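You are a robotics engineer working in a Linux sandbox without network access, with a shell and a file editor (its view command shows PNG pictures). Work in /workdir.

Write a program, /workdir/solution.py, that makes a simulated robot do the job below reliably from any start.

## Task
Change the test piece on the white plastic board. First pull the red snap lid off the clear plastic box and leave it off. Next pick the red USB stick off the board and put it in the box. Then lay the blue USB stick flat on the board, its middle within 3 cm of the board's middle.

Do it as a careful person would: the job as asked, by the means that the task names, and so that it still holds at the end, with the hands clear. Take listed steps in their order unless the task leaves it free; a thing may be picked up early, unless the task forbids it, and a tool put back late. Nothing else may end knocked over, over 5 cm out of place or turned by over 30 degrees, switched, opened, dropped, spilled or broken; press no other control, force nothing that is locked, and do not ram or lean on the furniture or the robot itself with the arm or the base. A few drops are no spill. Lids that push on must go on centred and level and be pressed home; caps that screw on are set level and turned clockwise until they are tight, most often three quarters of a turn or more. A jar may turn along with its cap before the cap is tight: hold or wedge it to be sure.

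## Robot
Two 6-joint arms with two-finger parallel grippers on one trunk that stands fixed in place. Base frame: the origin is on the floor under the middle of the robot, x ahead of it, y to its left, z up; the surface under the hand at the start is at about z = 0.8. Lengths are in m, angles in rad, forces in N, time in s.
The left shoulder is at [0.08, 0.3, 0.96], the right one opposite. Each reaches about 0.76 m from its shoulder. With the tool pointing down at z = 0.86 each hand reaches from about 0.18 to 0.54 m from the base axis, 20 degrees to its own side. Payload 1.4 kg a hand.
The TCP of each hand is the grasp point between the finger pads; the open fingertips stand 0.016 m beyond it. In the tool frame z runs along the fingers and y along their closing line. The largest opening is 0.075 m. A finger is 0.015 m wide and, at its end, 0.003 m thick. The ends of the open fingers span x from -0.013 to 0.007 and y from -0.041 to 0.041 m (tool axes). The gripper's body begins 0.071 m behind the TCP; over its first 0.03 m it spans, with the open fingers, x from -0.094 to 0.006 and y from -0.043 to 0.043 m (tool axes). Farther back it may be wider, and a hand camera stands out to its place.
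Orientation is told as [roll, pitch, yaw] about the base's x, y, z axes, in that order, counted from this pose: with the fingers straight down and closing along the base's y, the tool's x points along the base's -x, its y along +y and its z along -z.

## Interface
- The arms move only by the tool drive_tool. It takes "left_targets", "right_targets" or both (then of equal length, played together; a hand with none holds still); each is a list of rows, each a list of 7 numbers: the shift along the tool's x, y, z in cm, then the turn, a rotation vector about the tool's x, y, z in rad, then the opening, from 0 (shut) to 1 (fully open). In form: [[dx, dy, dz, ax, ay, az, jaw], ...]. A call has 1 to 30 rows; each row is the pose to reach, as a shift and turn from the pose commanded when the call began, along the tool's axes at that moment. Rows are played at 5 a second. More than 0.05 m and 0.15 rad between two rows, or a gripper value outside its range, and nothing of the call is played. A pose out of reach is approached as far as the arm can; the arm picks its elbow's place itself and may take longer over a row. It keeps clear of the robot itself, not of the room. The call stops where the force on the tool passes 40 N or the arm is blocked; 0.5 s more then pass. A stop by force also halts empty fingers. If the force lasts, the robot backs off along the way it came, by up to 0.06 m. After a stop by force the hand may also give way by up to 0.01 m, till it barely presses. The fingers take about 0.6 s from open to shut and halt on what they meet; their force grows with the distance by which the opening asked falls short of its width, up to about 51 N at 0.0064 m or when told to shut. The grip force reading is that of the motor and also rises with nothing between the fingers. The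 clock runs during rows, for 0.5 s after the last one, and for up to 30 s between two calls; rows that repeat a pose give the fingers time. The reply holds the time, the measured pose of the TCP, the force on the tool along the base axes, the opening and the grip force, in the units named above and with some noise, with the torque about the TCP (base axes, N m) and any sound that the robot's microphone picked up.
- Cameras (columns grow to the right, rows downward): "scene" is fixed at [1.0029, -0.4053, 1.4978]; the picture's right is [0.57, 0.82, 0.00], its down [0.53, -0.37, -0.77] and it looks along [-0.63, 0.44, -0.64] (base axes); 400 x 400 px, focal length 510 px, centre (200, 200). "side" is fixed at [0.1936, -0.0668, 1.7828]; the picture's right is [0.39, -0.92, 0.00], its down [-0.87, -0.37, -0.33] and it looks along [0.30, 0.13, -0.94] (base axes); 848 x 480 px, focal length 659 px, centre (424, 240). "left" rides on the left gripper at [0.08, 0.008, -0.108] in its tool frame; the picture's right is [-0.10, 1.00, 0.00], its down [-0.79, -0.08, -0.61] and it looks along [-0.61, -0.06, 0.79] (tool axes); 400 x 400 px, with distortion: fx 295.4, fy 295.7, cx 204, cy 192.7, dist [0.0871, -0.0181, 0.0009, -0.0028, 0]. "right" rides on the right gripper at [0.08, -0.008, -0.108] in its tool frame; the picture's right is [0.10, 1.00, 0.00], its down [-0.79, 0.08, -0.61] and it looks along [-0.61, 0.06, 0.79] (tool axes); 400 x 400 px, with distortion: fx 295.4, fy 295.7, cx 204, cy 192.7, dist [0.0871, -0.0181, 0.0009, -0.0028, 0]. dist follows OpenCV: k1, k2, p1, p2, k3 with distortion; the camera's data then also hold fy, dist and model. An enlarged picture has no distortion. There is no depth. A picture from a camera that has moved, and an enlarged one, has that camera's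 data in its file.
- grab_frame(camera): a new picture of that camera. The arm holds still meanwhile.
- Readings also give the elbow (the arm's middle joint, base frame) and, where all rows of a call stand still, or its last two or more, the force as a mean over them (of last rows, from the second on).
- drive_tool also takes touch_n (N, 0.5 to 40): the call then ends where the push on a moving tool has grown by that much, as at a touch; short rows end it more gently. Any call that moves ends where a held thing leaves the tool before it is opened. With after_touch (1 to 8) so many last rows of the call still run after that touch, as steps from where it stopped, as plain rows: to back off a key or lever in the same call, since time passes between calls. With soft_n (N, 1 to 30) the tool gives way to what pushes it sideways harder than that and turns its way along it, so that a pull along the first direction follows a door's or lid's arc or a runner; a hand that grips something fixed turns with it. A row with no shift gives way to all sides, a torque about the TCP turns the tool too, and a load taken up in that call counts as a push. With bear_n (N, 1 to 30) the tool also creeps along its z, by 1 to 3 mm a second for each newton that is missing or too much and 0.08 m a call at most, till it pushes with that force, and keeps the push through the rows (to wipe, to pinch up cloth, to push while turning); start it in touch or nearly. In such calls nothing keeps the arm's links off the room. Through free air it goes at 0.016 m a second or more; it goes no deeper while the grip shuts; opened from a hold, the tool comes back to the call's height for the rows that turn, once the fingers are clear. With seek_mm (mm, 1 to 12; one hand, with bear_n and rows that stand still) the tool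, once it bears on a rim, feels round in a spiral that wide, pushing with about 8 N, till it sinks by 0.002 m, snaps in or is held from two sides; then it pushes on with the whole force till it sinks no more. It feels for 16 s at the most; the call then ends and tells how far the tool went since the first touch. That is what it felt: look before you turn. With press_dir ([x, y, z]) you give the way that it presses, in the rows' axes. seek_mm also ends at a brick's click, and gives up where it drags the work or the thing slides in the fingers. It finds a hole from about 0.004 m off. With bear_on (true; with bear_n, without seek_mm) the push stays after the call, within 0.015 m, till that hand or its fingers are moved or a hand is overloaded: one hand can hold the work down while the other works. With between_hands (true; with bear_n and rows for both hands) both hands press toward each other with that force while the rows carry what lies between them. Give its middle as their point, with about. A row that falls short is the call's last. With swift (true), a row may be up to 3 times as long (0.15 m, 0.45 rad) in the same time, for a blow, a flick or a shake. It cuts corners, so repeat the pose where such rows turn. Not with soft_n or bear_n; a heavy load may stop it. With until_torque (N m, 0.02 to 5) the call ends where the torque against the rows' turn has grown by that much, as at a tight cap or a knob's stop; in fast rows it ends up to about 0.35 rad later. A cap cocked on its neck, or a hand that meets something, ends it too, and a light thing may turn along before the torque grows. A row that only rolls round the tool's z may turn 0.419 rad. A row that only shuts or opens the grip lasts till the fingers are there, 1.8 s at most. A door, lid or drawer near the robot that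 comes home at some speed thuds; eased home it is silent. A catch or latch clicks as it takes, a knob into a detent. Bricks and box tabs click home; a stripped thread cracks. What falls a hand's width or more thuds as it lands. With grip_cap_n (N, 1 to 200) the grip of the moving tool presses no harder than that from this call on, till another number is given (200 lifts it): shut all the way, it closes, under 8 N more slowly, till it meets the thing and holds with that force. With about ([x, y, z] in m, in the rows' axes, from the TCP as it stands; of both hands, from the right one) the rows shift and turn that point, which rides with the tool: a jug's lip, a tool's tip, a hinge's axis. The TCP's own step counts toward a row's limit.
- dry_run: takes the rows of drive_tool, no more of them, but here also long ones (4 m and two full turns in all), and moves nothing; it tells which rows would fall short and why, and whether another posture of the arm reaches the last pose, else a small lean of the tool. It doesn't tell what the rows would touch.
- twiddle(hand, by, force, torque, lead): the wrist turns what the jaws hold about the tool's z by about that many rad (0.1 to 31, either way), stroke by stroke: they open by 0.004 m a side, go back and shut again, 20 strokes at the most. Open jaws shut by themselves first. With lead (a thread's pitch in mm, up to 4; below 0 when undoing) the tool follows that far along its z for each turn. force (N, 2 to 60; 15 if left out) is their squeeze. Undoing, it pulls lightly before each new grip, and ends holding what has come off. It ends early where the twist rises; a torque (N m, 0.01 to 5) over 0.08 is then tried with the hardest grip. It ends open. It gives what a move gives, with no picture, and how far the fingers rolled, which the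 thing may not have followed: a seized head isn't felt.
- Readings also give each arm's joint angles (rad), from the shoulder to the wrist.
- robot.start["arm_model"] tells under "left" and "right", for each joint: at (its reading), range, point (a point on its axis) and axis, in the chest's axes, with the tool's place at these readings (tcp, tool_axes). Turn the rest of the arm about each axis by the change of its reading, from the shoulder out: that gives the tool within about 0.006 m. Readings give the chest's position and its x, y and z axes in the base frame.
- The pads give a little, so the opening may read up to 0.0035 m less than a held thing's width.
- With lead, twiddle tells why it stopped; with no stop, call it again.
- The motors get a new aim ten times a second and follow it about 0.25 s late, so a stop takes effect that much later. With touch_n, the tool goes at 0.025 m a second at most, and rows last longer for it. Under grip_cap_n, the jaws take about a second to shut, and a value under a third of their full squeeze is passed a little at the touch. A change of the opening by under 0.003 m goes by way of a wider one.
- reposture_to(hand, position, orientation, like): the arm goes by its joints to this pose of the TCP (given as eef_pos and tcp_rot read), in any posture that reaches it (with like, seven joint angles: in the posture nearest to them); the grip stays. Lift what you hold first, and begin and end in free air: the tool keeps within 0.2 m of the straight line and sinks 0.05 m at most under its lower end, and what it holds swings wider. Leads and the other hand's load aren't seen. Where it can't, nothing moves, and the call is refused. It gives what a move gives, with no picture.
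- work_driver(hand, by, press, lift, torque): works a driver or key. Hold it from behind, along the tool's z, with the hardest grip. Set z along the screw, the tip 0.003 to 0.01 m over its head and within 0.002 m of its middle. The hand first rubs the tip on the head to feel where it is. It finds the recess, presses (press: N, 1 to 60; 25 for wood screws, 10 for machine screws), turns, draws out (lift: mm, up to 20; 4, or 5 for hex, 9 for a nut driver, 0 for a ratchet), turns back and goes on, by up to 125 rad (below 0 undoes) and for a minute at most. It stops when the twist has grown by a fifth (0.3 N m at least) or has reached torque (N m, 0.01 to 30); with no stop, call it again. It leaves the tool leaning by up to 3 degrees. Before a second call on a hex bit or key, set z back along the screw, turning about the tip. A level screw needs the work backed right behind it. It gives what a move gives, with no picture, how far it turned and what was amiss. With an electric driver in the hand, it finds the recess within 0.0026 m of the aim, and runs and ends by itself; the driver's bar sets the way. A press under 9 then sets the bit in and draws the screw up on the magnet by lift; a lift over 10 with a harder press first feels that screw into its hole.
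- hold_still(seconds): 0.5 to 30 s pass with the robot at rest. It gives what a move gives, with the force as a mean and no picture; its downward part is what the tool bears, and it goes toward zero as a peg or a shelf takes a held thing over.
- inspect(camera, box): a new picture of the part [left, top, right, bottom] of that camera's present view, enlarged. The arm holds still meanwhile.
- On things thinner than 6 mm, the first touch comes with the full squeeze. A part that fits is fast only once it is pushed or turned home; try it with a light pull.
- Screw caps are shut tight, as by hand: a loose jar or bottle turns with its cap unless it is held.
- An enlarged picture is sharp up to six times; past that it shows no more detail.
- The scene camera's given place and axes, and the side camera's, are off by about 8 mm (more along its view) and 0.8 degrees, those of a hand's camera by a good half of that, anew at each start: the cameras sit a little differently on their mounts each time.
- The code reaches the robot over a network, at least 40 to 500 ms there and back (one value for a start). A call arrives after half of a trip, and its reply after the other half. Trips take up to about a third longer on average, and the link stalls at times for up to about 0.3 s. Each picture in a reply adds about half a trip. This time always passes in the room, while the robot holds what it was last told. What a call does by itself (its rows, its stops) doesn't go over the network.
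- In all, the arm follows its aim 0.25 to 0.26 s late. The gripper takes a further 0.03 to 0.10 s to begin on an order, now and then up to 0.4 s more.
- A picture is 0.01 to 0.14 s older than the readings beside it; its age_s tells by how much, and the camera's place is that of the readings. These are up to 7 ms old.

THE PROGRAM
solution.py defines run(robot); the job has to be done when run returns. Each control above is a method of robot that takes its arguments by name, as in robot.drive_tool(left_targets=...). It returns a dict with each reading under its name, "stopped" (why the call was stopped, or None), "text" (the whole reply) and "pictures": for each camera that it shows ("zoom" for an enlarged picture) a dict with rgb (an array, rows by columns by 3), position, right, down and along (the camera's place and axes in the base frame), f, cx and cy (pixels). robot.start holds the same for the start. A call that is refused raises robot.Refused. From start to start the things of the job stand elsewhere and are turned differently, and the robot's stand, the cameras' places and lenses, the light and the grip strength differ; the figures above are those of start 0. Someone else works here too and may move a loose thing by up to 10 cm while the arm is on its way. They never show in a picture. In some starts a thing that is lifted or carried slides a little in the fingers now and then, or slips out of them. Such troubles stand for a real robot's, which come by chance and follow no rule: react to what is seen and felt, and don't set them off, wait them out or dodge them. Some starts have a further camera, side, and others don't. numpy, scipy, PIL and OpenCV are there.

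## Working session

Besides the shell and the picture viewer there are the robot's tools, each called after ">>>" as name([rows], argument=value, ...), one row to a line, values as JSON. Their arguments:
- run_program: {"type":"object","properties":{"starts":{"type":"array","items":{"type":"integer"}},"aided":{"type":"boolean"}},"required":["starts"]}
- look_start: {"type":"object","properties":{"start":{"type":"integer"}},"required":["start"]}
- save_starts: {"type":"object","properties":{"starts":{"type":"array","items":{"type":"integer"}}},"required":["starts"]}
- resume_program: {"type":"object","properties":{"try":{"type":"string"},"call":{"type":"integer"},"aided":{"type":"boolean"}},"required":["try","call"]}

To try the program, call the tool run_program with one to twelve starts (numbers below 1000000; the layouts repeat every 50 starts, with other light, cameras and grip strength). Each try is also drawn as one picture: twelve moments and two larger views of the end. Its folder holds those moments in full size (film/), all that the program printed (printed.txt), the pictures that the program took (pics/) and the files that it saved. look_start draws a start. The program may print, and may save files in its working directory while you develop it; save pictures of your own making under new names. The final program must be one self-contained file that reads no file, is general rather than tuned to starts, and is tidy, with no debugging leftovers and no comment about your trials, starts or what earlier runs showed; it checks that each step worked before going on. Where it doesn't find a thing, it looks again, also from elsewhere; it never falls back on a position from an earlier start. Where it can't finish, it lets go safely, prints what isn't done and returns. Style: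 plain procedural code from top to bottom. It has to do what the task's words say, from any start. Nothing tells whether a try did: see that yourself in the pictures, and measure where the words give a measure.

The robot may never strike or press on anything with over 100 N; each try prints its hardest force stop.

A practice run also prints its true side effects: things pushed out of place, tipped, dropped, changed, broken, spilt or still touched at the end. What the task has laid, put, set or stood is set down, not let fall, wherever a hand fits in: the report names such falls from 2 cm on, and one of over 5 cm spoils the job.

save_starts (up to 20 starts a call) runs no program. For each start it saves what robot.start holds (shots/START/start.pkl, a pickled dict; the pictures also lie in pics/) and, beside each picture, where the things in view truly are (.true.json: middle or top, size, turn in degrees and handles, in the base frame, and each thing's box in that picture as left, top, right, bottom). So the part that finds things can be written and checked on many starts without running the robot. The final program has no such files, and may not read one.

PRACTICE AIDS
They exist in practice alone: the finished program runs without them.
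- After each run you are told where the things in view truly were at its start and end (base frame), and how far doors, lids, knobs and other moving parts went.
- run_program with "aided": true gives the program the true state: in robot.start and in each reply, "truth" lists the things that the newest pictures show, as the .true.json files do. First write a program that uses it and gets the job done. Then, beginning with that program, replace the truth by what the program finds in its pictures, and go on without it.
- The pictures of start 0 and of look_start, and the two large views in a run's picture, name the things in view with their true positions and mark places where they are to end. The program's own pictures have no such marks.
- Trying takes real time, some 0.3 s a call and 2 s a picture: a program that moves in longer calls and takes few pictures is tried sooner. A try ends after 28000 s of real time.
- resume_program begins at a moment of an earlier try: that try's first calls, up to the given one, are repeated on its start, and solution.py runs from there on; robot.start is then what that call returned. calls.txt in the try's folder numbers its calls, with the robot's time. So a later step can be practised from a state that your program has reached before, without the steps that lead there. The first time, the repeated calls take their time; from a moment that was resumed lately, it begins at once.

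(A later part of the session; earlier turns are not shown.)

View /workdir/v/a.png

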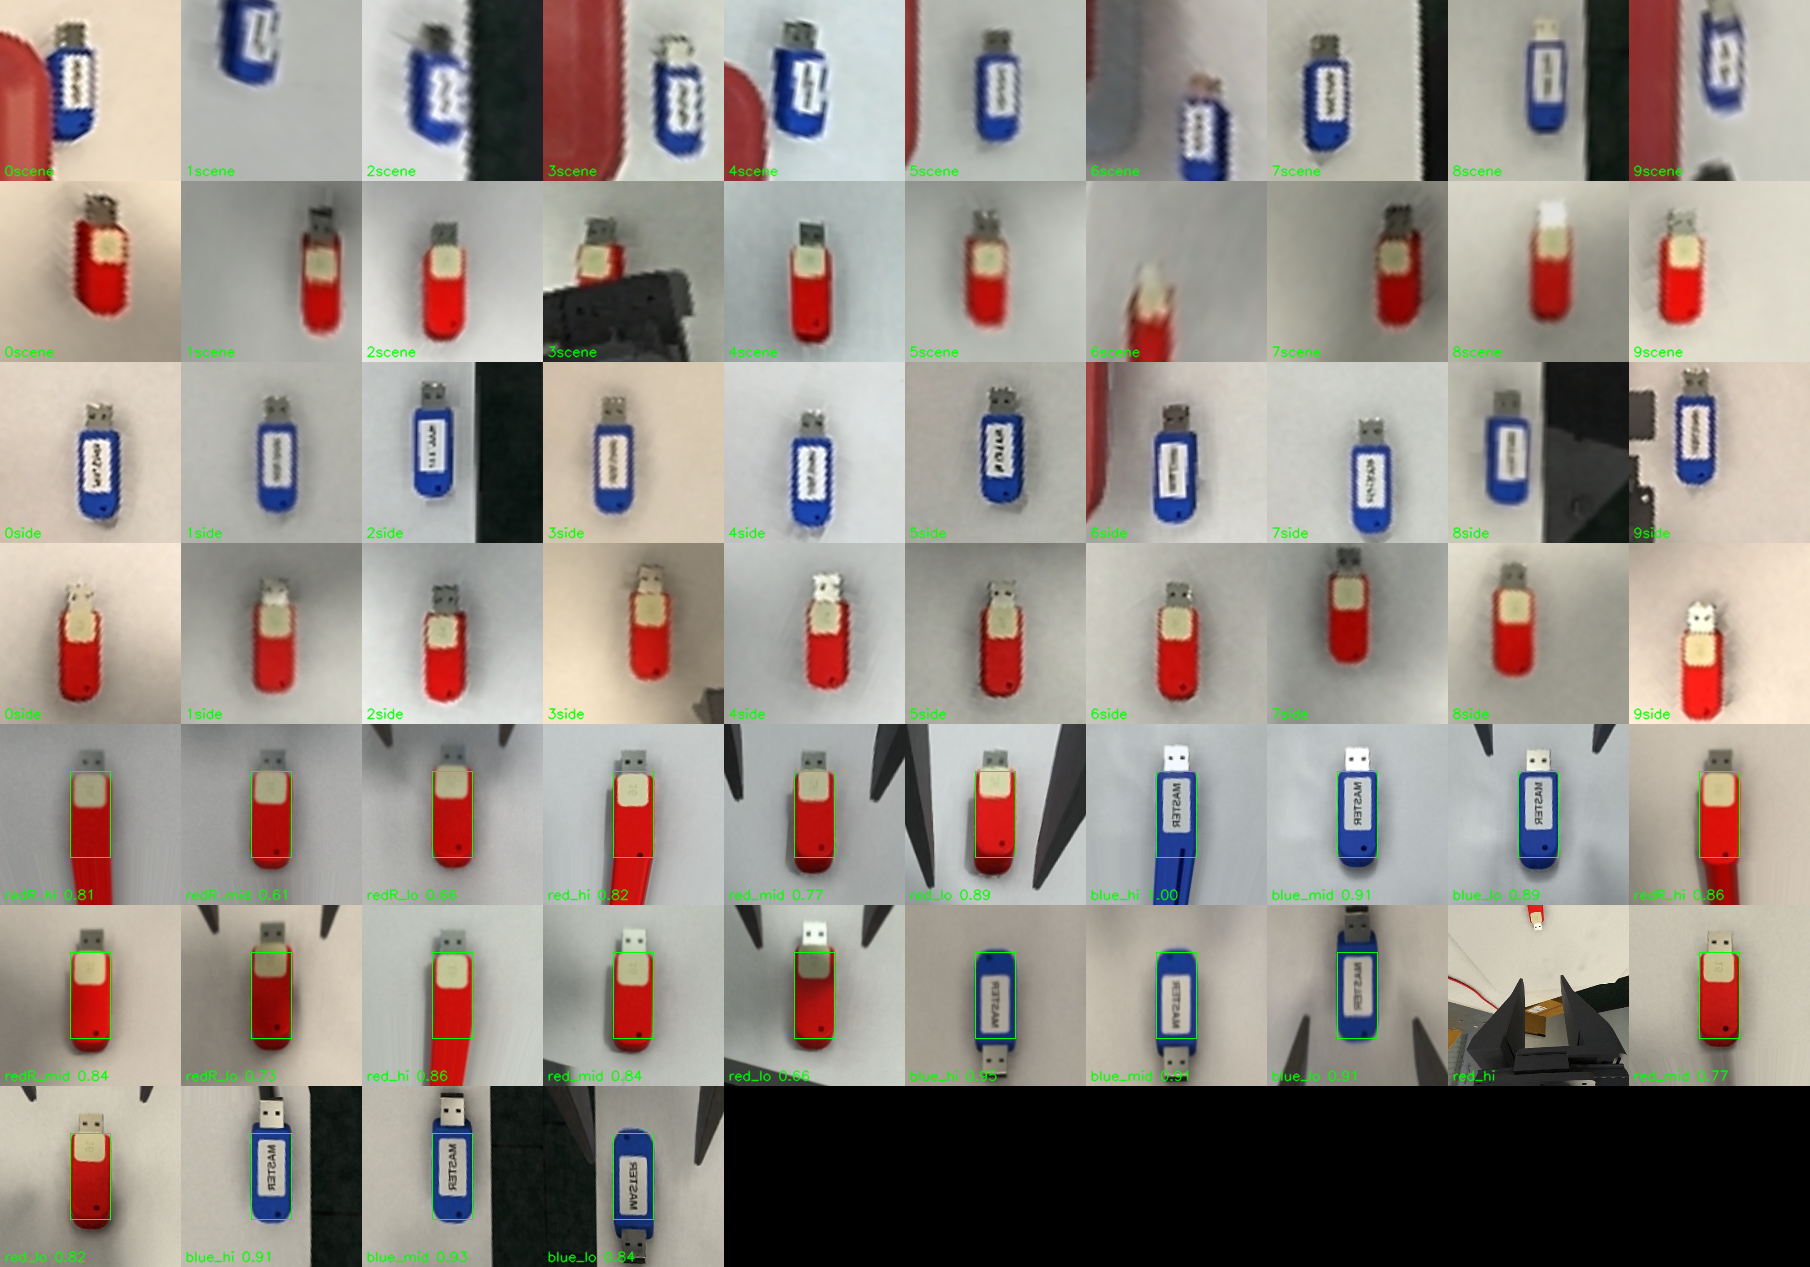

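```bash
cd /workdir && ls . src runs && cat src/a_motion.py
```

```text
.:
dl.py
dv.py
e.py
kin.py
lay.py
lib.py
m2.py
mk.sh
ml.py
mont.py
pics
reach.py
runs
shots
show.py
solution.py
src
start0
stats.py
t.py
t2.py
v

runs:
004_start0
005_start0
006_start2
007_start14
008_start2
009_start2
010_start14
011_start17
012_start17
013_start17
014_start17
015_start17
015_start8
016_start12
016_start26
016_start3
016_start35
016_start6
016_start8

src:
a_motion.py
b_vision.py
x_aided.py
import cv2
import numpy as np
from scipy.optimize import least_squares
from scipy.spatial.transform import Rotation

TABLE = 0.800
BOARD_TOP = 0.813
OPENING = 0.075
HANDS = ("left", "right")
SIDE = {"left": 1.0, "right": -1.0}

state = {}


# ---------------------------------------------------------------- frames

def frame(position=(0, 0, 0), roll=0.0, pitch=0.0, yaw=0.0):
    """Rigid frame as a 4 x 4 matrix; angles in degrees."""
    T = np.eye(4)
    T[:3, :3] = Rotation.from_euler("xyz", [roll, pitch, yaw], degrees=True).as_matrix()
    T[:3, 3] = position
    return T


def tool(position, pitch=0.0, yaw=0.0, roll=0.0):
    """Pose of a hand; with no angles the fingers point straight down."""
    return frame(position, roll, pitch, yaw) @ np.diag([-1.0, 1.0, -1.0, 1.0])


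def shifted(T, offset):
    return frame(offset) @ T


def raised(T, height):
    return shifted(T, (0, 0, height))


def at_height(T, z):
    return raised(T, z - T[2, 3])


def apply(T, points):
    return np.asarray(points) @ T[:3, :3].T + T[:3, 3]


def inv(T):
    return np.linalg.inv(T)


def turn_matrix(vector):
    return cv2.Rodrigues(np.asarray(vector, float))[0]


def turn_vector(R):
    return Rotation.from_matrix(R).as_rotvec()


def heading(T):
    """Turn of a frame about the vertical, in degrees."""
    return np.degrees(np.arctan2(T[1, 0] - T[0, 1], T[0, 0] + T[1, 1]))


def length(vector):
    return float(np.linalg.norm(vector))


# ---------------------------------------------------------------- the arms

def call(name, **arguments):
    reply = getattr(state["robot"], name)(**arguments)
    state["now"].update({key: value for key, value in reply.items() if key != "pictures"})
    return reply


def pose(hand):
    roll, pitch, yaw = np.degrees(state["now"][hand + "_tcp_rot"])
    return tool(state["now"][hand + "_eef_pos"], pitch, yaw, roll)


def gap(hand):
    return state["now"][hand + "_finger_gap"]


def joints(hand):
    return np.array(state["now"][hand + "_joint angles"], float)


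def forward(hand, angles):
    """Tool pose at these joint angles, and its Jacobian."""
    model = state["robot"].start["arm_model"][hand]
    R = np.array(state["now"]["chest axes"], float).T
    t = np.array(state["now"]["chest position"], float)
    axes, points = [], []
    for axis, point, at, angle in zip(model["axis"], model["point"], model["at"], angles):
        axes.append(R @ axis)
        points.append(R @ point + t)
        R = R @ turn_matrix(np.multiply(axis, angle - at))
        t = points[-1] - R @ point
    T = np.eye(4)
    T[:3, :3] = R @ np.array(model["tool_axes"]).T
    T[:3, 3] = R @ model["tcp"] + t
    return T, np.vstack([np.cross(axes, T[:3, 3] - np.array(points)).T, np.array(axes).T])


def solve(hand, goal):
    """Joint angles for a pose and their least distance from a limit; (None, -1) if out of reach."""
    model = state["robot"].start["arm_model"][hand]
    low, high = np.array(model["range"], float).T
    free = high > low
    towards = goal[:3, 3] - np.array(state["now"]["chest position"]) - model["point"][0]
    swing = np.arctan2(towards[1], towards[0])
    roll = (swing - np.arctan2(-goal[0, 1], goal[1, 1]) + np.pi) % (2 * np.pi) - np.pi
    angles = np.clip([swing, 0.5, 0.0, 1.5, 0.9, 1.57, roll], low, high)
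    weight = np.array([1, 1, 1, 0.2, 0.2, 0.2])
    for _ in range(40):
        T, J = forward(hand, angles)
        miss = weight * np.r_[goal[:3, 3] - T[:3, 3], turn_vector(goal[:3, :3] @ T[:3, :3].T)]
        if length(miss) < 3e-4:
            return angles, float(np.minimum(angles - low, high - angles)[free].min())
        J = J * weight[:, None]
        step = J.T @ np.linalg.solve(J @ J.T + 1e-4 * np.eye(6), miss)
        angles = np.clip(angles + step / max(1.0, np.abs(step).max() / 0.4), low, high)
    return None, -1.0


def slack(hand, poses):
    """How far the joints stay from their limits at all of these poses (rad); below 0 if out of reach."""
    least = np.inf
    for goal in poses:
        least = min(least, solve(hand, goal)[1])
        if least < 0:
            break
    return least


def rows(hand, path):
    here = inv(pose(hand))
    steps = [here @ goal for goal in path]
    return [[*map(float, 100 * s[:3, 3]), *map(float, turn_vector(s[:3, :3])), state["jaw"][hand]] for s in steps]


def straight(start, goal, step):
    """Poses along a straight line, easing in and out."""
    turn = turn_vector(start[:3, :3].T @ goal[:3, :3])
    shift = goal[:3, 3] - start[:3, 3]
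    path = []
    for share in eased(max(length(shift) / step, length(turn) / min(0.11, 5 * step))):
        T = shifted(start, share * shift)
        T[:3, :3] = start[:3, :3] @ turn_matrix(share * turn)
        path.append(T)
    return path


def eased(count):
    """Shares of a way, in steps of at most 1 / count, the first and last ones shorter."""
    steps = np.ones(max(1, int(np.ceil(count))))
    if len(steps) > 2:
        steps = np.r_[0.4, steps, 0.6, 0.25]
    return np.cumsum(steps) / steps.sum()


def follow(hand, path, **options):
    """Play a path; returns why it was stopped, or None."""
    while path:
        part, path = path[:28], path[28:]
        stopped = call("drive_tool", **{hand + "_targets": rows(hand, part)}, **options)["stopped"]
        if stopped:
            return stopped
        if path:
            path = straight(pose(hand), path[0], 0.03) + path[1:]
    return None


def move(hand, goal, step=0.02, **options):
    return follow(hand, straight(pose(hand), goal, step), **options)


def settle(hand, goal, within=0.002, step=0.015):
    """Go straight to a pose and correct what the soft joints leave over."""
    for _ in range(3):
        error = inv(pose(hand)) @ goal
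        if length(error[:3, 3]) < within and length(turn_vector(error[:3, :3])) < 0.03:
            break
        move(hand, goal, step)


def travel(hand, goal, step=0.03):
    """Go through free air joint by joint, so that the wrist turns the way it can."""
    end = solve(hand, goal)[0]
    if end is None:
        return move(hand, goal, step)
    begin = joints(hand)
    way = [forward(hand, begin + share * (end - begin))[0] for share in np.linspace(0, 1, 9)]
    longest = max(max(length(b[:3, 3] - a[:3, 3]) / step,
                      length(turn_vector(a[:3, :3].T @ b[:3, :3])) / min(0.11, 5 * step))
                  for a, b in zip(way, way[1:]))
    here = pose(hand)
    path = []
    for share in eased(8 * longest):
        T = forward(hand, begin + share * (end - begin))[0]
        T = shifted(T, (1 - share) * (here[:3, 3] - way[0][:3, 3]))
        path.append(at_height(T, max(T[2, 3], min(here[2, 3], goal[2, 3]))))
    return follow(hand, path)


def set_jaw(hand, opening, **options):
    state["jaw"][hand] = float(min(1.0, opening / OPENING))
    return call("drive_tool", **{hand + "_targets": [[0, 0, 0, 0, 0, 0, state["jaw"][hand]]] * 3}, **options)


def lower(hand, goal, early, late):
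    """Sink in small steps till the hand stops following; returns its height over the goal.

    The joints' friction hides a light touch in the force reading, so the touch is told
    from the motion. It is expected from `early` over the goal to `late` under it.
    """
    if pose(hand)[2, 3] > goal[2, 3] + early + 0.008:
        move(hand, raised(goal, early + 0.006), 0.006)
    heights = [pose(hand)[2, 3] - goal[2, 3]]
    while heights[-1] > -late and len(heights) < 25:
        drift = 0.4 * (goal[:2, 3] - pose(hand)[:2, 3])
        stopped = follow(hand, [shifted(pose(hand), (*drift, -0.004))])
        heights.append(pose(hand)[2, 3] - goal[2, 3])
        steps = 2 if heights[-1] < early else 4
        if stopped or len(heights) > steps and heights[-1 - steps] - heights[-1] < 0.0025:
            follow(hand, [raised(pose(hand), 0.002 * steps)])
            break
    print("  lower", np.round(1000 * np.array(heights), 1))
    return heights[-1]
```

```bash
cd /workdir && cat src/b_vision.py
```

```text
# ---------------------------------------------------------------- pictures

def project(picture, points):
    """Pixels of points given in the base frame."""
    points = np.asarray(points) - picture["position"]
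    depth = np.maximum(points @ picture["along"], 0.01)
    x, y = points @ picture["right"] / depth, points @ picture["down"] / depth
    if picture.get("dist") is not None:
        k1, k2, p1, p2 = picture["dist"][:4]
        r2 = np.minimum(x * x + y * y, 2.0)
        k = 1 + k1 * r2 + k2 * r2 * r2
        x, y = x * k + 2 * p1 * x * y + p2 * (r2 + 2 * x * x), y * k + p1 * (r2 + 2 * y * y) + 2 * p2 * x * y
    return np.stack([picture["cx"] + picture["f"] * x, picture["cy"] + picture.get("fy", picture["f"]) * y], -1)


def sample(image, pixels):
    """Values of an image at pixels of any array shape."""
    flat = np.clip(pixels, -9999, 9999).astype(np.float32).reshape(-1, pixels.shape[-2], 2)
    values = cv2.remap(image, flat, None, cv2.INTER_LINEAR, borderMode=cv2.BORDER_REPLICATE)
    return values.reshape(pixels.shape[:-1] + image.shape[2:])


def in_view(picture, pixels):
    """Which pixels lie in the picture and aren't hidden by the camera's own gripper."""
    return sample(picture["clear"], pixels[None])[0] > 0.99


def prepare(picture, hand_pose=None, opening=OPENING, mount=(0, 0, 0)):
    """Add the channels used below to a picture, and mask the gripper of a hand's camera."""
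    picture = dict(picture)
    rgb = cv2.GaussianBlur(picture["rgb"].astype(np.float32), (0, 0), 0.7) + 6
    clear = np.zeros(rgb.shape[:2], np.float32)
    clear[2:-2, 2:-2] = 1
    if hand_pose is not None:
        picture["position"] = picture["position"] + hand_pose[:3, :3] @ mount
        parts = [[(x, y, z) for x in (-0.1, 0.008) for y in (-0.055, 0.055) for z in (-0.061, -0.09)]]
        for side in (-1, 1):
            parts.append([(x, side * (opening / 2 + y), z)
                          for far, thick, z in ((-0.008, 0.004, 0.017), (-0.1, 0.023, -0.045), (-0.1, 0.023, -0.07))
                          for x in (far, 0.006) for y in (0, thick)])
        for part in parts:
            hull = cv2.convexHull(np.round(project(picture, apply(hand_pose, part))).astype(np.int32))
            cv2.fillConvexPoly(clear, hull, 0)
    brightness = rgb.mean(2)
    seen = (clear > 0) & (rgb.max(2) < 258) & (rgb.min(2) > 0.6 * rgb.max(2))
    white = np.ones(3)
    if seen.sum() > 500:
        white = np.median(rgb[seen & (brightness >= np.percentile(brightness[seen], 65))], axis=0)
    red, green, blue = np.moveaxis(np.log(rgb / white.astype(np.float32)), 2, 0)
    picture.update(clear=clear, light=(red + green + blue) / 3, hue=green - blue,
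                   red=red - np.maximum(green, blue), blue=blue - np.maximum(red, green))
    return picture


# ---------------------------------------------------------------- fitting outlines

def changed(T, points, changes):
    """Points of the frame T after each of several small shifts and turns (rows of 6) of it."""
    turns = Rotation.from_rotvec(changes[:, 3:]).as_matrix()
    return apply(T, points @ turns.transpose(0, 2, 1) + changes[:, None, :3])


def edge_normals(picture, T, points, tangents):
    """Pixels of outline points and the outline's normals there, pointing outward."""
    pixels = project(picture, apply(T, points))
    along = project(picture, apply(T, points + 0.001 * tangents)) - pixels
    along /= np.linalg.norm(along, axis=1, keepdims=True) + 1e-9
    return pixels, np.column_stack([-along[:, 1], along[:, 0]])


def fit(picture, image, outline, guess, spread, contrast, search=True):
    """Fit a thing's outline to the edges where `image` falls by about `contrast` or more.

    outline(eye) gives points and tangents in the thing's frame, counter-clockwise as seen
    from the eye. `spread` is the doubt about the guess: three shifts (m) and three turns
    (rad) in the thing's frame. Returns the frame and the share of the visible outline that
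    lies on an edge.
    """
    spread = np.maximum(spread, 1e-6)
    eye = apply(inv(guess), picture["position"])
    points, tangents = outline(eye)
    change = np.zeros(6)

    def placed(change):
        T = frame(change[:3])
        T[:3, :3] = turn_matrix(change[3:])
        return guess @ T

    if search:
        random = np.random.default_rng(0)
        scatter = np.diag(spread ** 2)
        for _ in range(9):
            tries = random.multivariate_normal(change, scatter, 700, method="cholesky")
            pixels, normals = edge_normals(picture, placed(change), points, tangents)
            shown = in_view(picture, pixels)
            if shown.sum() < 8:
                return guess, 0.0
            moved = project(picture, changed(guess, points[shown], tries))
            width = np.clip(0.5 * np.median(np.abs(((moved - pixels[shown]) * normals[shown]).sum(2))), 1.5, 7)
            fall = sample(image, moved - width * normals[shown]) - sample(image, moved + width * normals[shown])
            score = (np.tanh(fall / contrast) * sample(picture["clear"], moved)).mean(1)
            best = tries[np.argsort(0.004 * ((tries / spread) ** 2).sum(1) - score)[:35]]
            change = best.mean(0)
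            scatter = 0.75 * np.cov(best.T) + 0.25 * scatter
    for reach in (6, 5, 4, 3, 3):
        points, tangents = outline(apply(inv(placed(change)), picture["position"]))
        pixels, normals = edge_normals(picture, placed(change), points, tangents)
        shown = in_view(picture, pixels - 3 * normals) & in_view(picture, pixels + 3 * normals)
        if shown.sum() < 8:
            return guess, 0.0
        points, pixels, normals = points[shown], pixels[shown], normals[shown]
        offsets = np.arange(-reach, reach + 0.1, 0.25)
        across = pixels[:, None] + offsets[:, None] * normals[:, None]
        fall = sample(image, across - 1.5 * normals[:, None]) - sample(image, across + 1.5 * normals[:, None])
        found, weight = offsets[fall.argmax(1)], np.clip(fall.max(1) / contrast, 0, 1)

        def misses(change):
            moved = project(picture, changed(guess, points, change[None]))[0]
            miss = ((moved - pixels) * normals).sum(1) - found
            return np.r_[weight * np.sign(miss) * np.sqrt(np.log1p(miss ** 2)), 0.7 * change / spread]

        change = least_squares(misses, change, x_scale=spread, max_nfev=12).x
    state["dbg"] = (pixels, normals, found, weight, points)
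    return placed(change), float(np.mean((np.abs(found) < 1.6) & (weight > 0.5)))


def line(start, end, count):
    points = np.linspace(start, end, count)
    return points, np.tile(np.subtract(end, start) / length(np.subtract(end, start)), (count, 1))


def joined(parts):
    return np.vstack([part[0] for part in parts]), np.vstack([part[1] for part in parts])


def finger_outline(opening):
    """The fingers' ends as the hand's camera sees them, in the tool frame."""
    parts = []
    for side in (-1, 1):
        inner, outer = side * opening / 2, side * (opening / 2 + 0.003)
        edges = [((0.005, inner + side * 0.0006, 0.016), (0.005, outer - side * 0.0006, 0.016), 4),
                 ((0.005, outer + side * 0.0001, 0.0145), (0.005, outer + side * 0.0022, 0.002), 8),
                 ((-0.012, inner, 0.011), (0.002, inner, 0.016), 8)]
        parts += [line(*((a, b) if side < 0 else (b, a)), count) for a, b, count in edges]
    return joined(parts)


def rounded(half_width, half_length, radius, count=72):
    """Points round a rounded rectangle and the outward directions there."""
    a, b = half_width - radius, half_length - radius
    points, outward = [], []
    for quarter, (x, y) in enumerate(((a, b), (-a, b), (-a, -b), (a, -b))):
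        for angle in (quarter + np.linspace(0, 1, 6)) * np.pi / 2:
            outward.append((np.cos(angle), np.sin(angle)))
            points.append(np.add((x, y), np.multiply(radius, outward[-1])))
        run = 2 * (b if quarter % 2 else a)
        steps = max(2, round(count * run / (4 * (half_width + half_length))))
        for share in np.arange(1, steps) / steps:
            outward.append(outward[-1])
            points.append(points[-1] + np.array([-outward[-1][1], outward[-1][0]]) * run / steps)
    return np.array(points), np.array(outward)


def silhouette(points, outward, profile, eye):
    """Outline of a body with this (outset, height) profile along its edge, as seen from the eye."""
    outset, height = np.array(profile).T
    away = ((eye[:2] - points) * outward).sum(1)
    best = ((outset - away[:, None]) / np.maximum(np.abs(eye[2] - height), 1e-4)).argmax(1)
    turn = 1 if eye[2] > height.mean() else -1
    return (np.column_stack([points + outset[best, None] * outward, height[best]]),
            turn * np.column_stack([-outward[:, 1], outward[:, 0], np.zeros(len(points))]))


SH = dict(r=0.029, z1=0.0655, ins=0.0024, to=0.0007, tb=0.041, tt=0.0655, ma=0.0395, mb=0.0754, mr=0.021, mz=0.058, ti=-0.0004, a=0.049, b=0.085)


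def lid_outline(eye):
    """The lid's outline in the frame of the box: origin under its middle, y along it."""
    points, outward = rounded(SH['a'], SH['b'], SH['r'])
    skirt = np.abs(points[:, 0]) > 0.029
    parts = [silhouette(points[skirt], outward[skirt], [(0, 0.051), (0, SH['z1']), (-SH['ins'], 0.068)], eye)]
    for end in (-1, 1):
        tab = np.linspace((-0.022, end * SH['b']), (0.022, end * SH['b']), 8)
        profile = [(SH['to'], SH['tb']), (SH['to'], SH['tt']), (-SH['ins'], 0.068)]
        parts.append(silhouette(tab, np.tile((0.0, end), (8, 1)), profile, eye))
    return joined(parts)


def underside_outline(eye):
    """What shows red from under the box's +y end: the near skirt, and the lid in the box's mouth."""
    points, tangents = lid_outline(eye)
    near = points[:, 1] > 0.03
    mouth, outward = rounded(SH['ma'], SH['mb'], SH['mr'])
    far = mouth[:, 1] < 0.02
    return joined([(points[near], tangents[near]), silhouette(mouth[far], outward[far], [(0, SH['mz'])], eye),
                   line((0.022, SH["b"] + SH["ti"], SH["tb"]), (-0.022, SH["b"] + SH["ti"], SH["tb"]), 8)])


ST = dict(a=0.01, b=0.0215, r=0.005, h=0.007, lo=0.002)


def stick_outline(eye):
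    """The coloured body of a USB stick; its frame lies under the body's middle, y along it."""
    return silhouette(*rounded(ST['a'], ST['b'], ST['r'], 36), [(0, ST['lo']), (0, ST['h'])], eye)


def open_box_outline(eye):
    return silhouette(*rounded(0.045, 0.081, 0.026), [(0, 0.060), (-0.009, 0.0)], eye)


# ---------------------------------------------------------------- finding things

def top_view(picture, place, half, cell):
    """Pixels of a level square grid about the frame `place`; rows run along its y, columns along its x."""
    ticks = np.arange(-half, half + cell / 2, cell)
    x, y = np.meshgrid(ticks, ticks)
    return project(picture, apply(place, np.dstack([x, y, 0 * x])))


def patches(picture, colour, z, cell, core):
    """Patches of a colour, seen as if they lay at height z: (frame with y along it, width, length)."""
    place, half = frame((0.42, -0.04, z)), 0.6
    pixels = top_view(picture, place, half, cell)
    mask = (picture[colour] > 0.3) & (picture["clear"] > 0) & (picture["light"] > -2.0)
    if colour == "red":
        mask &= picture["hue"] < 0.25 + 0.15 * picture["red"]
    mask = (sample(mask.astype(np.float32), pixels) > 0.5).astype(np.uint8)
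    mask[:, :int((0.12 - place[0, 3] + half) / cell)] = 0
    disc = cv2.getStructuringElement(cv2.MORPH_ELLIPSE, (int(core / cell) | 1,) * 2)
    mask = cv2.morphologyEx(mask, cv2.MORPH_CLOSE, disc)
    found = []
    for contour in cv2.findContours(mask, cv2.RETR_EXTERNAL, cv2.CHAIN_APPROX_SIMPLE)[0]:
        (u, v), (width, long), angle = cv2.minAreaRect(contour)
        if width > long:
            width, long, angle = long, width, angle + 90
        if cv2.contourArea(contour) > 0.45 * width * long:
            spot = apply(place, (u * cell - half, v * cell - half, 0))
            found.append((frame(spot, yaw=(angle + 90) % 180 - 90), width * cell, long * cell))
    return found


def doubt(picture, shift, turn):
    """Spread for a fit: a hand's camera also sees the table at a slightly wrong height and tilt."""
    return [shift, shift, 0.007, 0.05, 0.05, turn] if picture.get("dist") is not None else [shift, shift, 0, 0, 0, turn]


def find_lids(picture, base=TABLE):
    """(quality, box frame) for each lid in a picture whose box stands at height `base`."""
    found = []
    for place, width, long in patches(picture, "red", base + 0.06, 0.002, 0.004):
        if 0.05 < width < 0.15 and 0.08 < long < 0.24:
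            whole = long > 0.15
            for yaw in (0,) if whole else (0, 90):
                guess = at_height(place, base) @ frame(yaw=yaw)
                T, quality = fit(picture, picture["red"], lid_outline, guess,
                                 doubt(picture, 0.008 if whole else 0.02, 0.12 if whole else 0.25), 0.25)
                found.append((quality, T if abs(heading(T)) <= 90 else T @ frame(yaw=180)))
    return found


def find_sticks(picture, colour, base):
    """(quality, frame) for each USB stick of that colour lying at height `base`; y points to its plug."""
    found = []
    for place, width, long in patches(picture, colour, base + 0.005, 0.001, 0.009):
        if 0.012 < width < 0.038 and 0.026 < long < 0.068:
            spread = np.multiply(doubt(picture, 0.004, 0.15), [1, 1, 1, 0.3, 0.3, 1])
            T, quality = fit(picture, picture[colour], stick_outline, at_height(place, base), spread, 0.2)
            ends = [sample(picture["light"], top_view(picture, T @ frame((0, end * 0.029, 0.005)), 0.005, 0.001))
                    for end in (1, -1)]
            plug = [end.std() - 0.3 * end.mean() for end in ends]
            found.append((quality, T if plug[0] > plug[1] else T @ frame(yaw=180)))
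    return found
```

```bash
cd /workdir && cat src/x_aided.py; cat dl.py dv.py ml.py lay.py
```

```text
import pickle
np.set_printoptions(precision=4, suppress=True, linewidth=170)
LOG = []
def say(tag, *hands):
    r = state["now"]
    for h in hands or HANDS:
        print(f"{tag} {h[0]} t={r['time']} p={r[h+'_eef_pos']} rot={np.round(np.degrees(r[h+'_tcp_rot']),1)} F={r[h+'_contact_force']} gap={r[h+'_finger_gap']} stop={str(r['stopped'])[:60]}", *[l for l in r['text'].split('\n') if l.startswith('heard')])
def true(name):
    seen = [t for t in state["now"]["truth"] if t["name"] == name]
    old = [t for t in state["robot"].start["truth"] if t["name"] == name and not any(length(np.subtract(t["centre"], q["centre"])) < 0.02 for q in seen)]
    return seen + (old if name == "usb stick" and len(seen) < 7 or not seen else [])
def tr(tag):
    print(tag, "TRUE", [(t['name'][:6], t['centre'], t['yaw'], t['tilt']) for t in state['now']['truth'] if t['name'] in ('lid', 'sample box') or t['name'] == 'usb stick' and t['centre'][0] < 0.58 and t['centre'][1] > -0.4])
def snap(tag, cam):
    r = call("grab_frame", camera=cam)
    LOG.append(dict(tag=tag, cam=cam, pic=r["pictures"][cam], now=dict(state["now"])))
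    return r["pictures"][cam]
def true_box():
    t = true("sample box")[0]
    return frame((*t["centre"][:2], TABLE), yaw=(t["yaw"] + 180) % 180 - 90)
def true_stick(near):
    t = min(true("usb stick"), key=lambda t: length(np.subtract(t["centre"], near)))
    return frame((*t["centre"][:2], t["centre"][2] - 0.0045), yaw=t["yaw"])

RIM = tool((-0.043, 0.03, 0.082), 0, 90)
WALL = frame((-0.040, 0.0, 0.060), pitch=-4) @ tool((0, 0, 0), 0, 90)
BOTTOM = tool((0, 0.025, 0.006), -110, -90) @ frame((0.007, 0, -0.016))
SHOWN = frame((0.38, -0.05, 0.98), roll=45) @ frame(-RIM[:3, 3])
PARK = {h: tool((0.27, SIDE[h] * 0.55, 0.99), -5, 0) for h in HANDS}

def leaned(hand, goal, axis=None, margin=0.04):
    out = goal[:2, 3] - (0.06, 0.3 * SIDE[hand])
    if axis is None:
        axis = np.r_[out[1], -out[0], 0] / length(out)
    for angle in np.radians(np.arange(0, 46, 3)):
        T = goal.copy()
        T[:3, :3] = turn_matrix(angle * axis) @ goal[:3, :3]
        if solve(hand, T)[1] > margin:
            break
    return T

def park(hand):
    T = pose(hand)
    if T[2, 3] < 0.94:
        move(hand, leaned(hand, at_height(T, 0.95)))
    travel(hand, PARK[hand])

def grasps(stick):
    return [(abs(p + 22) / 100, stick @ tool((0, 0, 0.017), p, y)) for p in (-22, -10, -34) for y in (0, 180)]
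def drops(box):
    return [(abs(p + 22) / 100 + abs(y) / 100 + abs(v), box @ tool((0, v, 0.02), p, s * 90 + y)) for p in (-22, -34) for s in (1, -1) for y in (0, -12, 12) for v in (0, -0.02 * s)]
def lays(spot):
    return [(abs(p + 22) / 100, tool((*spot[:2], spot[2] + 0.017), p, y)) for p in (-22, -34) for y in range(-90, 91, 30)]
def best(hand, options):
    top = (-9, None)
    for cost, T in sorted(options, key=lambda o: o[0]):
        if 0.3 - cost <= top[0]:
            break
        s = slack(hand, [T, raised(T, 0.05)])
        if s > 0.05 and min(s, 0.3) - cost > top[0]:
            top = (min(s, 0.3) - cost, T)
    return top

def pick(hand, stick, tag):
    G = best(hand, grasps(stick))[1]
    set_jaw(hand, 0.04)
    travel(hand, leaned(hand, at_height(G, 0.93))); snap(tag + "_hi", hand)
    stick = true_stick(stick[:3, 3])
    G = best(hand, grasps(stick))[1]
    settle(hand, raised(G, 0.06)); snap(tag + "_mid", hand)
    settle(hand, raised(G, 0.025)); snap(tag + "_lo", hand); say(tag + " over", hand)
    print("touch", lower(hand, G, 0.008, 0.03), G[:3, 3]); say(tag + " down", hand); snap(tag + "_down", hand)
    set_jaw(hand, 0); say(tag + " shut", hand)
    move(hand, raised(pose(hand), 0.04))
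    move(hand, leaned(hand, at_height(pose(hand), 0.92))); say(tag + " up", hand); snap(tag + "_held", hand); tr(tag)

def put(hand, P, tag, over):
    travel(hand, leaned(hand, at_height(P, 0.92))); snap(tag + "_hi", hand)
    settle(hand, leaned(hand, raised(P, over))); snap(tag + "_lo", hand)
    settle(hand, raised(P, min(over, 0.045)))
    print("touch", lower(hand, P, 0.008, 0.025), P[:3, 3]); say(tag + " down", hand); tr(tag)
    set_jaw(hand, 0.029); tr(tag)
    move(hand, raised(pose(hand), 0.05))
    move(hand, leaned(hand, at_height(pose(hand), 0.93))); snap(tag + "_after", hand); tr(tag)

def carry(stick, options, tag, over, avoid):
    plans = [(min(best(h, grasps(stick))[0], best(h, options)[0]), h) for h in HANDS]
    print(tag, plans)
    score, hand = max(plans)
    if score < -5:
        first = max(HANDS, key=lambda h: best(h, grasps(stick))[0])
        hand = max(HANDS, key=lambda h: best(h, options)[0])
        board = state["board"]
        spots = []
        for x in np.arange(0.32, 0.46, 0.02):
            for y in np.arange(-0.12, 0.13, 0.02):
                edge = np.abs(apply(inv(board), (x, y, TABLE))[:2]).max() - 0.165
                if abs(edge) > 0.05 and all(length(np.subtract((x, y), a[:2, 3])) > d for a, d in avoid):
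                    spots.append((length((x - 0.34, y)), (x, y, TABLE if edge > 0 else BOARD_TOP)))
        spot = min(spots)[1]
        print("relay", first, hand, spot)
        pick(first, stick, tag + "R")
        put(first, tool(np.add(spot, (0, 0, 0.017)), -22, 0), tag + "Rput", 0.03)
        park(first)
        stick = true_stick(spot)
    pick(hand, stick, tag)
    put(hand, best(hand, options)[1], tag + "put", over)
    park(hand)

def job():
    for h in HANDS:
        snap("start", h)
        park(h)
        snap("park", h)
    snap("survey", "scene"); snap("survey", "side")
    for h, T in (("left", tool((0.36, 0.22, 1.03), -8, -10)), ("right", tool((0.36, -0.2, 1.03), -8, 10))):
        travel(h, leaned(h, T)); snap("overview0", h)
        if h == "left": park(h)
    b = true("white plastic board")[0]
    state["board"] = frame((*b["centre"][:2], BOARD_TOP), yaw=b["yaw"])
    red = true_stick(max(true("usb stick"), key=lambda t: t["centre"][2])["centre"])
    blue = true_stick(min([t for t in true("usb stick") if t["centre"][2] < 0.81], key=lambda t: t["centre"][0])["centre"])
    box = true_box(); tr("survey")
    set_jaw("right", 0.04)
    travel("right", leaned("right", box @ tool((-0.043, -0.02, 0.16), 0, 90))); snap("lid_hi", "right")
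    box = true_box()
    G = leaned("right", raised(box @ RIM, 0.025), -box[:3, 1])
    settle("right", G); snap("lid_lo", "right"); say("over", "right")
    print("touch", lower("right", raised(G, -0.025), 0.008, 0.025)); say("down", "right"); snap("lid_down", "right")
    set_jaw("right", 0); say("pinch", "right"); tr("pinch"); snap("lid_pinch", "right")
    move("right", leaned("right", shifted(pose("right"), (-0.01, 0, 0.05))), 0.012); say("lifted", "right"); tr("lifted"); snap("lid_lifted", "right")
    travel("right", SHOWN @ RIM, 0.018); settle("right", SHOWN @ RIM); say("shown", "right"); tr("shown"); snap("lid_shown", "right")
    snap("shown", "scene"); snap("shown", "side")
    t = true("sample box")[0]
    held = SHOWN.copy(); held[:3, 3] = np.array(t["centre"]) - 0.0305 * held[:3, 2]
    print("held offset", held[:3, 3] - SHOWN[:3, 3])
    travel("left", held @ frame((0, 0.16, 0)) @ BOTTOM); snap("bot_160", "left")
    for v in (0.11, 0.065, 0.03):
        settle("left", held @ frame((0, v, 0)) @ BOTTOM); snap("bot_%d" % (v * 1000), "left")
    move("left", held @ BOTTOM, 0.006); snap("bot_0", "left"); say("in")
    set_jaw("left", 0); say("bottom"); tr("bottom"); snap("bot_shut", "left")
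    in_left = inv(pose("left")) @ pose("right") @ inv(RIM)
    up = held[:3, 2]
    popped = False
    for k in range(8):
        r = call("drive_tool", right_targets=rows("right", [shifted(pose("right"), 0.006 * up)]), left_targets=rows("left", [shifted(pose("left"), -0.006 * up)]))
        say("pull"); 
        popped = "pop" in r["text"]
        if popped or gap("right") < 0.004 or gap("left") < 0.05:
            break
    tr("pulled"); snap("popped", "left"); snap("popped", "right")
    if not popped:
        print("RESULT no pop"); return
    move("right", shifted(pose("right"), 0.03 * up))
    spot = frame((0.40, min(box[1, 3], blue[1, 3] + 0.04) - 0.25, TABLE - 0.043), yaw=-20)
    L = spot @ RIM
    travel("right", at_height(L, 0.93), 0.02); snap("lid_carry", "right")
    settle("right", raised(L, 0.025))
    print("touch", lower("right", L, 0.008, 0.025), L[:3, 3]); say("lid down", "right"); tr("lid down")
    set_jaw("right", 0.04); move("right", at_height(pose("right"), 0.95)); tr("lid left"); snap("lid_left", "right")
    held = pose("left") @ in_left
    set_jaw("right", 0.05)
    travel("right", held @ frame((0, 0, 0.09)) @ WALL); snap("wall_hi", "right"); snap("wall_hi", "left")
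    settle("right", held @ frame((0, 0, 0.035)) @ WALL); snap("wall_lo", "right")
    move("right", held @ WALL, 0.008); say("wall in"); tr("wall in")
    set_jaw("right", 0); say("wall"); tr("wall"); snap("wall", "right")
    set_jaw("left", OPENING)
    move("left", held @ frame((0, 0.03, -0.015)) @ BOTTOM, 0.008)
    move("left", held @ frame((0, 0.13, -0.02)) @ BOTTOM); say("left out"); tr("left out")
    travel("left", PARK["left"])
    away = apply(inv(box), blue[:3, 3])
    home = box @ frame((np.clip(0.095 + away[0], -0.02 if box[0, 3] > 0.52 else 0.0, 0.025), 0, 0))
    W = leaned("right", raised(home @ WALL, 0.025), -home[:3, 1])
    travel("right", leaned("right", raised(W, 0.04), -home[:3, 1]), 0.02); snap("box_carry", "right")
    settle("right", W)
    print("touch", lower("right", raised(W, -0.025), 0.008, 0.025), W[:3, 3]); say("box down", "right"); tr("box down")
    placed = pose("right") @ inv(WALL)
    home = frame((*placed[:2, 3], TABLE), yaw=heading(placed)); print("home", home[:3, 3], heading(home))
    set_jaw("right", 0.03); tr("box left")
    move("right", leaned("right", raised(pose("right"), 0.045), -home[:3, 1]))
    move("right", leaned("right", home @ tool((-0.03, -0.02, 0.16), 0, 90))); snap("box_left", "right")
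    park("right"); tr("parked")
    snap("survey2", "scene"); snap("survey2", "side")
    red = true_stick(red[:3, 3]); blue = true_stick(blue[:3, 3])
    carry(red, drops(home), "red", 0.075, [(home, 0.16), (blue, 0.09)])
    snap("survey3", "scene"); snap("survey3", "side")
    blue = true_stick(blue[:3, 3])
    carry(blue, lays(state["board"][:3, 3]), "blue", 0.03, [(home, 0.16)])
    snap("survey4", "scene"); snap("survey4", "side"); tr("end")
    print("RESULT done")
    for h, T in (("left", tool((0.36, 0.22, 1.03), -8, -10)), ("left", tool((0.40, 0.36, 1.05), 15, -90)), ("right", tool((0.36, -0.2, 1.03), -8, 10))):
        travel(h, leaned(h, T)); snap("overview", h); park(h)

def run(robot):
    state.update(robot=robot, now=dict(robot.start), jaw={h: 1.0 for h in HANDS})
    try:
        job()
    except Exception:
        import traceback; print("RESULT", traceback.format_exc())
    pickle.dump(LOG, open("log.pkl", "wb"))
import sys,pickle,re,glob,types; sys.path.insert(0,'/workdir/src')
import numpy as np,cv2
np.set_printoptions(precision=4,suppress=True,linewidth=170)
def entries(pat,dirs='runs/01[5-9]*'):
    for d in sorted(sum([glob.glob(x) for x in dirs.split()],[])):
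        try: L=pickle.load(open(d+'/log.pkl','rb'))
        except FileNotFoundError: continue
        for e in L:
            if re.search(pat,e['tag']+':'+e['cam']): e['run']=d[5:].replace('_start','/'); yield e
def tile(ims,cols,out):
    ims=list(ims)
    while len(ims)%cols: ims.append(ims[0]*0)
    cv2.imwrite(out,np.vstack([np.hstack(ims[i:i+cols]) for i in range(0,len(ims),cols)]))
def label(im,t):
    im=np.ascontiguousarray(im); cv2.putText(im,t,(4,im.shape[0]-6),0,0.45,(0,255,0),1,cv2.LINE_AA); return im
from dl import *
import os
src=''.join(open('/workdir/src/'+f).read() for f in ('a_motion.py','b_vision.py'))
exec(compile(src,'src','exec'))
def hp(e,h=None):
    state['now']=e['now']; return pose(h or e['cam'])
def overlay(pic,T,ol,k=2,crop=None,extra=()):
    im=cv2.resize(pic['rgb'][:,:,::-1],None,fx=k,fy=k,interpolation=cv2.INTER_CUBIC)
    P,t=ol(apply(inv(T),pic['position'])); uv,n=edge_normals(pic,T,P,t)
    for (u,v),m in zip((uv+0.5)*k-0.5,n):
        cv2.line(im,(int(round(u)),int(round(v))),(int(round(u+4*m[0])),int(round(v+4*m[1]))),(0,255,255),1); cv2.circle(im,(int(round(u)),int(round(v))),1,(0,255,0),-1)
    c=cv2.resize(pic['clear'],None,fx=k,fy=k)>0.5
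    ct=cv2.findContours(c.astype(np.uint8),cv2.RETR_LIST,cv2.CHAIN_APPROX_SIMPLE)[0]; cv2.drawContours(im,ct,-1,(255,100,0),1)
    if crop: im=im[int(crop[1]*k):int(crop[3]*k),int(crop[0]*k):int(crop[2]*k)]
    return im
_M={}
def mount(e,h=None):
    h=h or e['cam']; key=(e['run'],h)
    if key not in _M:
        f='/workdir/runs/'+e['run'].replace('/','_start')
        try: _M[key]=np.load(f+f'/mount_{h}.npy')
        except FileNotFoundError:
            A=[]
            for q in entries('^(start|park|overview|red_hi|redR_hi|lid_hi|blue_hi|box_left|lid_left|redput_after).*:'+h,f[9:]):
                H=hp(q); g=gap(h); pic=prepare(q['pic'])
                T,s=fit(pic,-pic['light'],lambda eye:finger_outline(g),H,[.004]*3+[0]*3,0.4)
                if s>0.9: A.append(-(inv(H)@T)[:3,3])
            _M[key]=np.median(A,0); np.save(f+f'/mount_{h}.npy',_M[key])
    return _M[key]
def prep(e):
    if e['cam'] not in HANDS: return prepare(e['pic'])
    m=mount(e); H=hp(e); return prepare(e['pic'],H,gap(e['cam']),m)
def tru(e,name): return [t for t in e['now']['truth'] if t['name']==name]
def tbox(e):
    t=(tru(e,'sample box') or tru(e,'lid'))[0]; return frame((*t['centre'][:2],0.8),yaw=(t['yaw']+180)%180-90)
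RIM = tool((-0.043, 0.03, 0.082), 0, 90)
BOTTOM = tool((0, 0.025, 0.006), -110, -90) @ frame((0.007, 0, -0.016))
def rel(A,B):
    D=inv(A)@B; return np.r_[D[:3,3]*1000,np.degrees(turn_vector(D[:3,:3]))].round(1)
# montage from logs: ml.py out cols size tagregex[:cam] rundirs...
import sys,pickle,re,cv2,numpy as np
out=sys.argv[1]; cols=int(sys.argv[2]); S=int(sys.argv[3]); pat=sys.argv[4]; ims=[]
for d in sys.argv[5:]:
    for e in pickle.load(open(d+'/log.pkl','rb')):
        if not re.search(pat,e['tag']+':'+e['cam']): continue
        im=e['pic']['rgb'][:,:,::-1]; h,w=im.shape[:2]; k=S/max(h,w)
        im=cv2.resize(im,(int(w*k),int(h*k)),interpolation=cv2.INTER_AREA if k<1 else cv2.INTER_CUBIC)
        c=np.zeros((S,S,3),np.uint8); c[:im.shape[0],:im.shape[1]]=im
        cv2.putText(c,d.split('start')[-1]+' '+e['tag']+':'+e['cam'][0],(5,S-8),0,0.5,(0,255,0),1,cv2.LINE_AA); ims.append(c)
while len(ims)%cols: ims.append(ims[0]*0)
cv2.imwrite(out,np.vstack([np.hstack(ims[i:i+cols]) for i in range(0,len(ims),cols)]))
import json,glob,numpy as np
def layout(i):
    T={}
    for f in sorted(glob.glob(f'/workdir/shots/{i}/pics/*.true.json')):
        for t in json.load(open(f))['things']: T[(t['name'],tuple(t['centre']))]=t
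    g=lambda n:[t for t in T.values() if t['name']==n]
    us=g('usb stick')
    return dict(box=g('sample box')[0],board=g('white plastic board')[0],red=[u for u in us if u['centre'][2]>0.81][0],blue=min([u for u in us if u['centre'][2]<0.81],key=lambda u:u['centre'][0]),plate=(g('camera target plate') or [None])[0])
```

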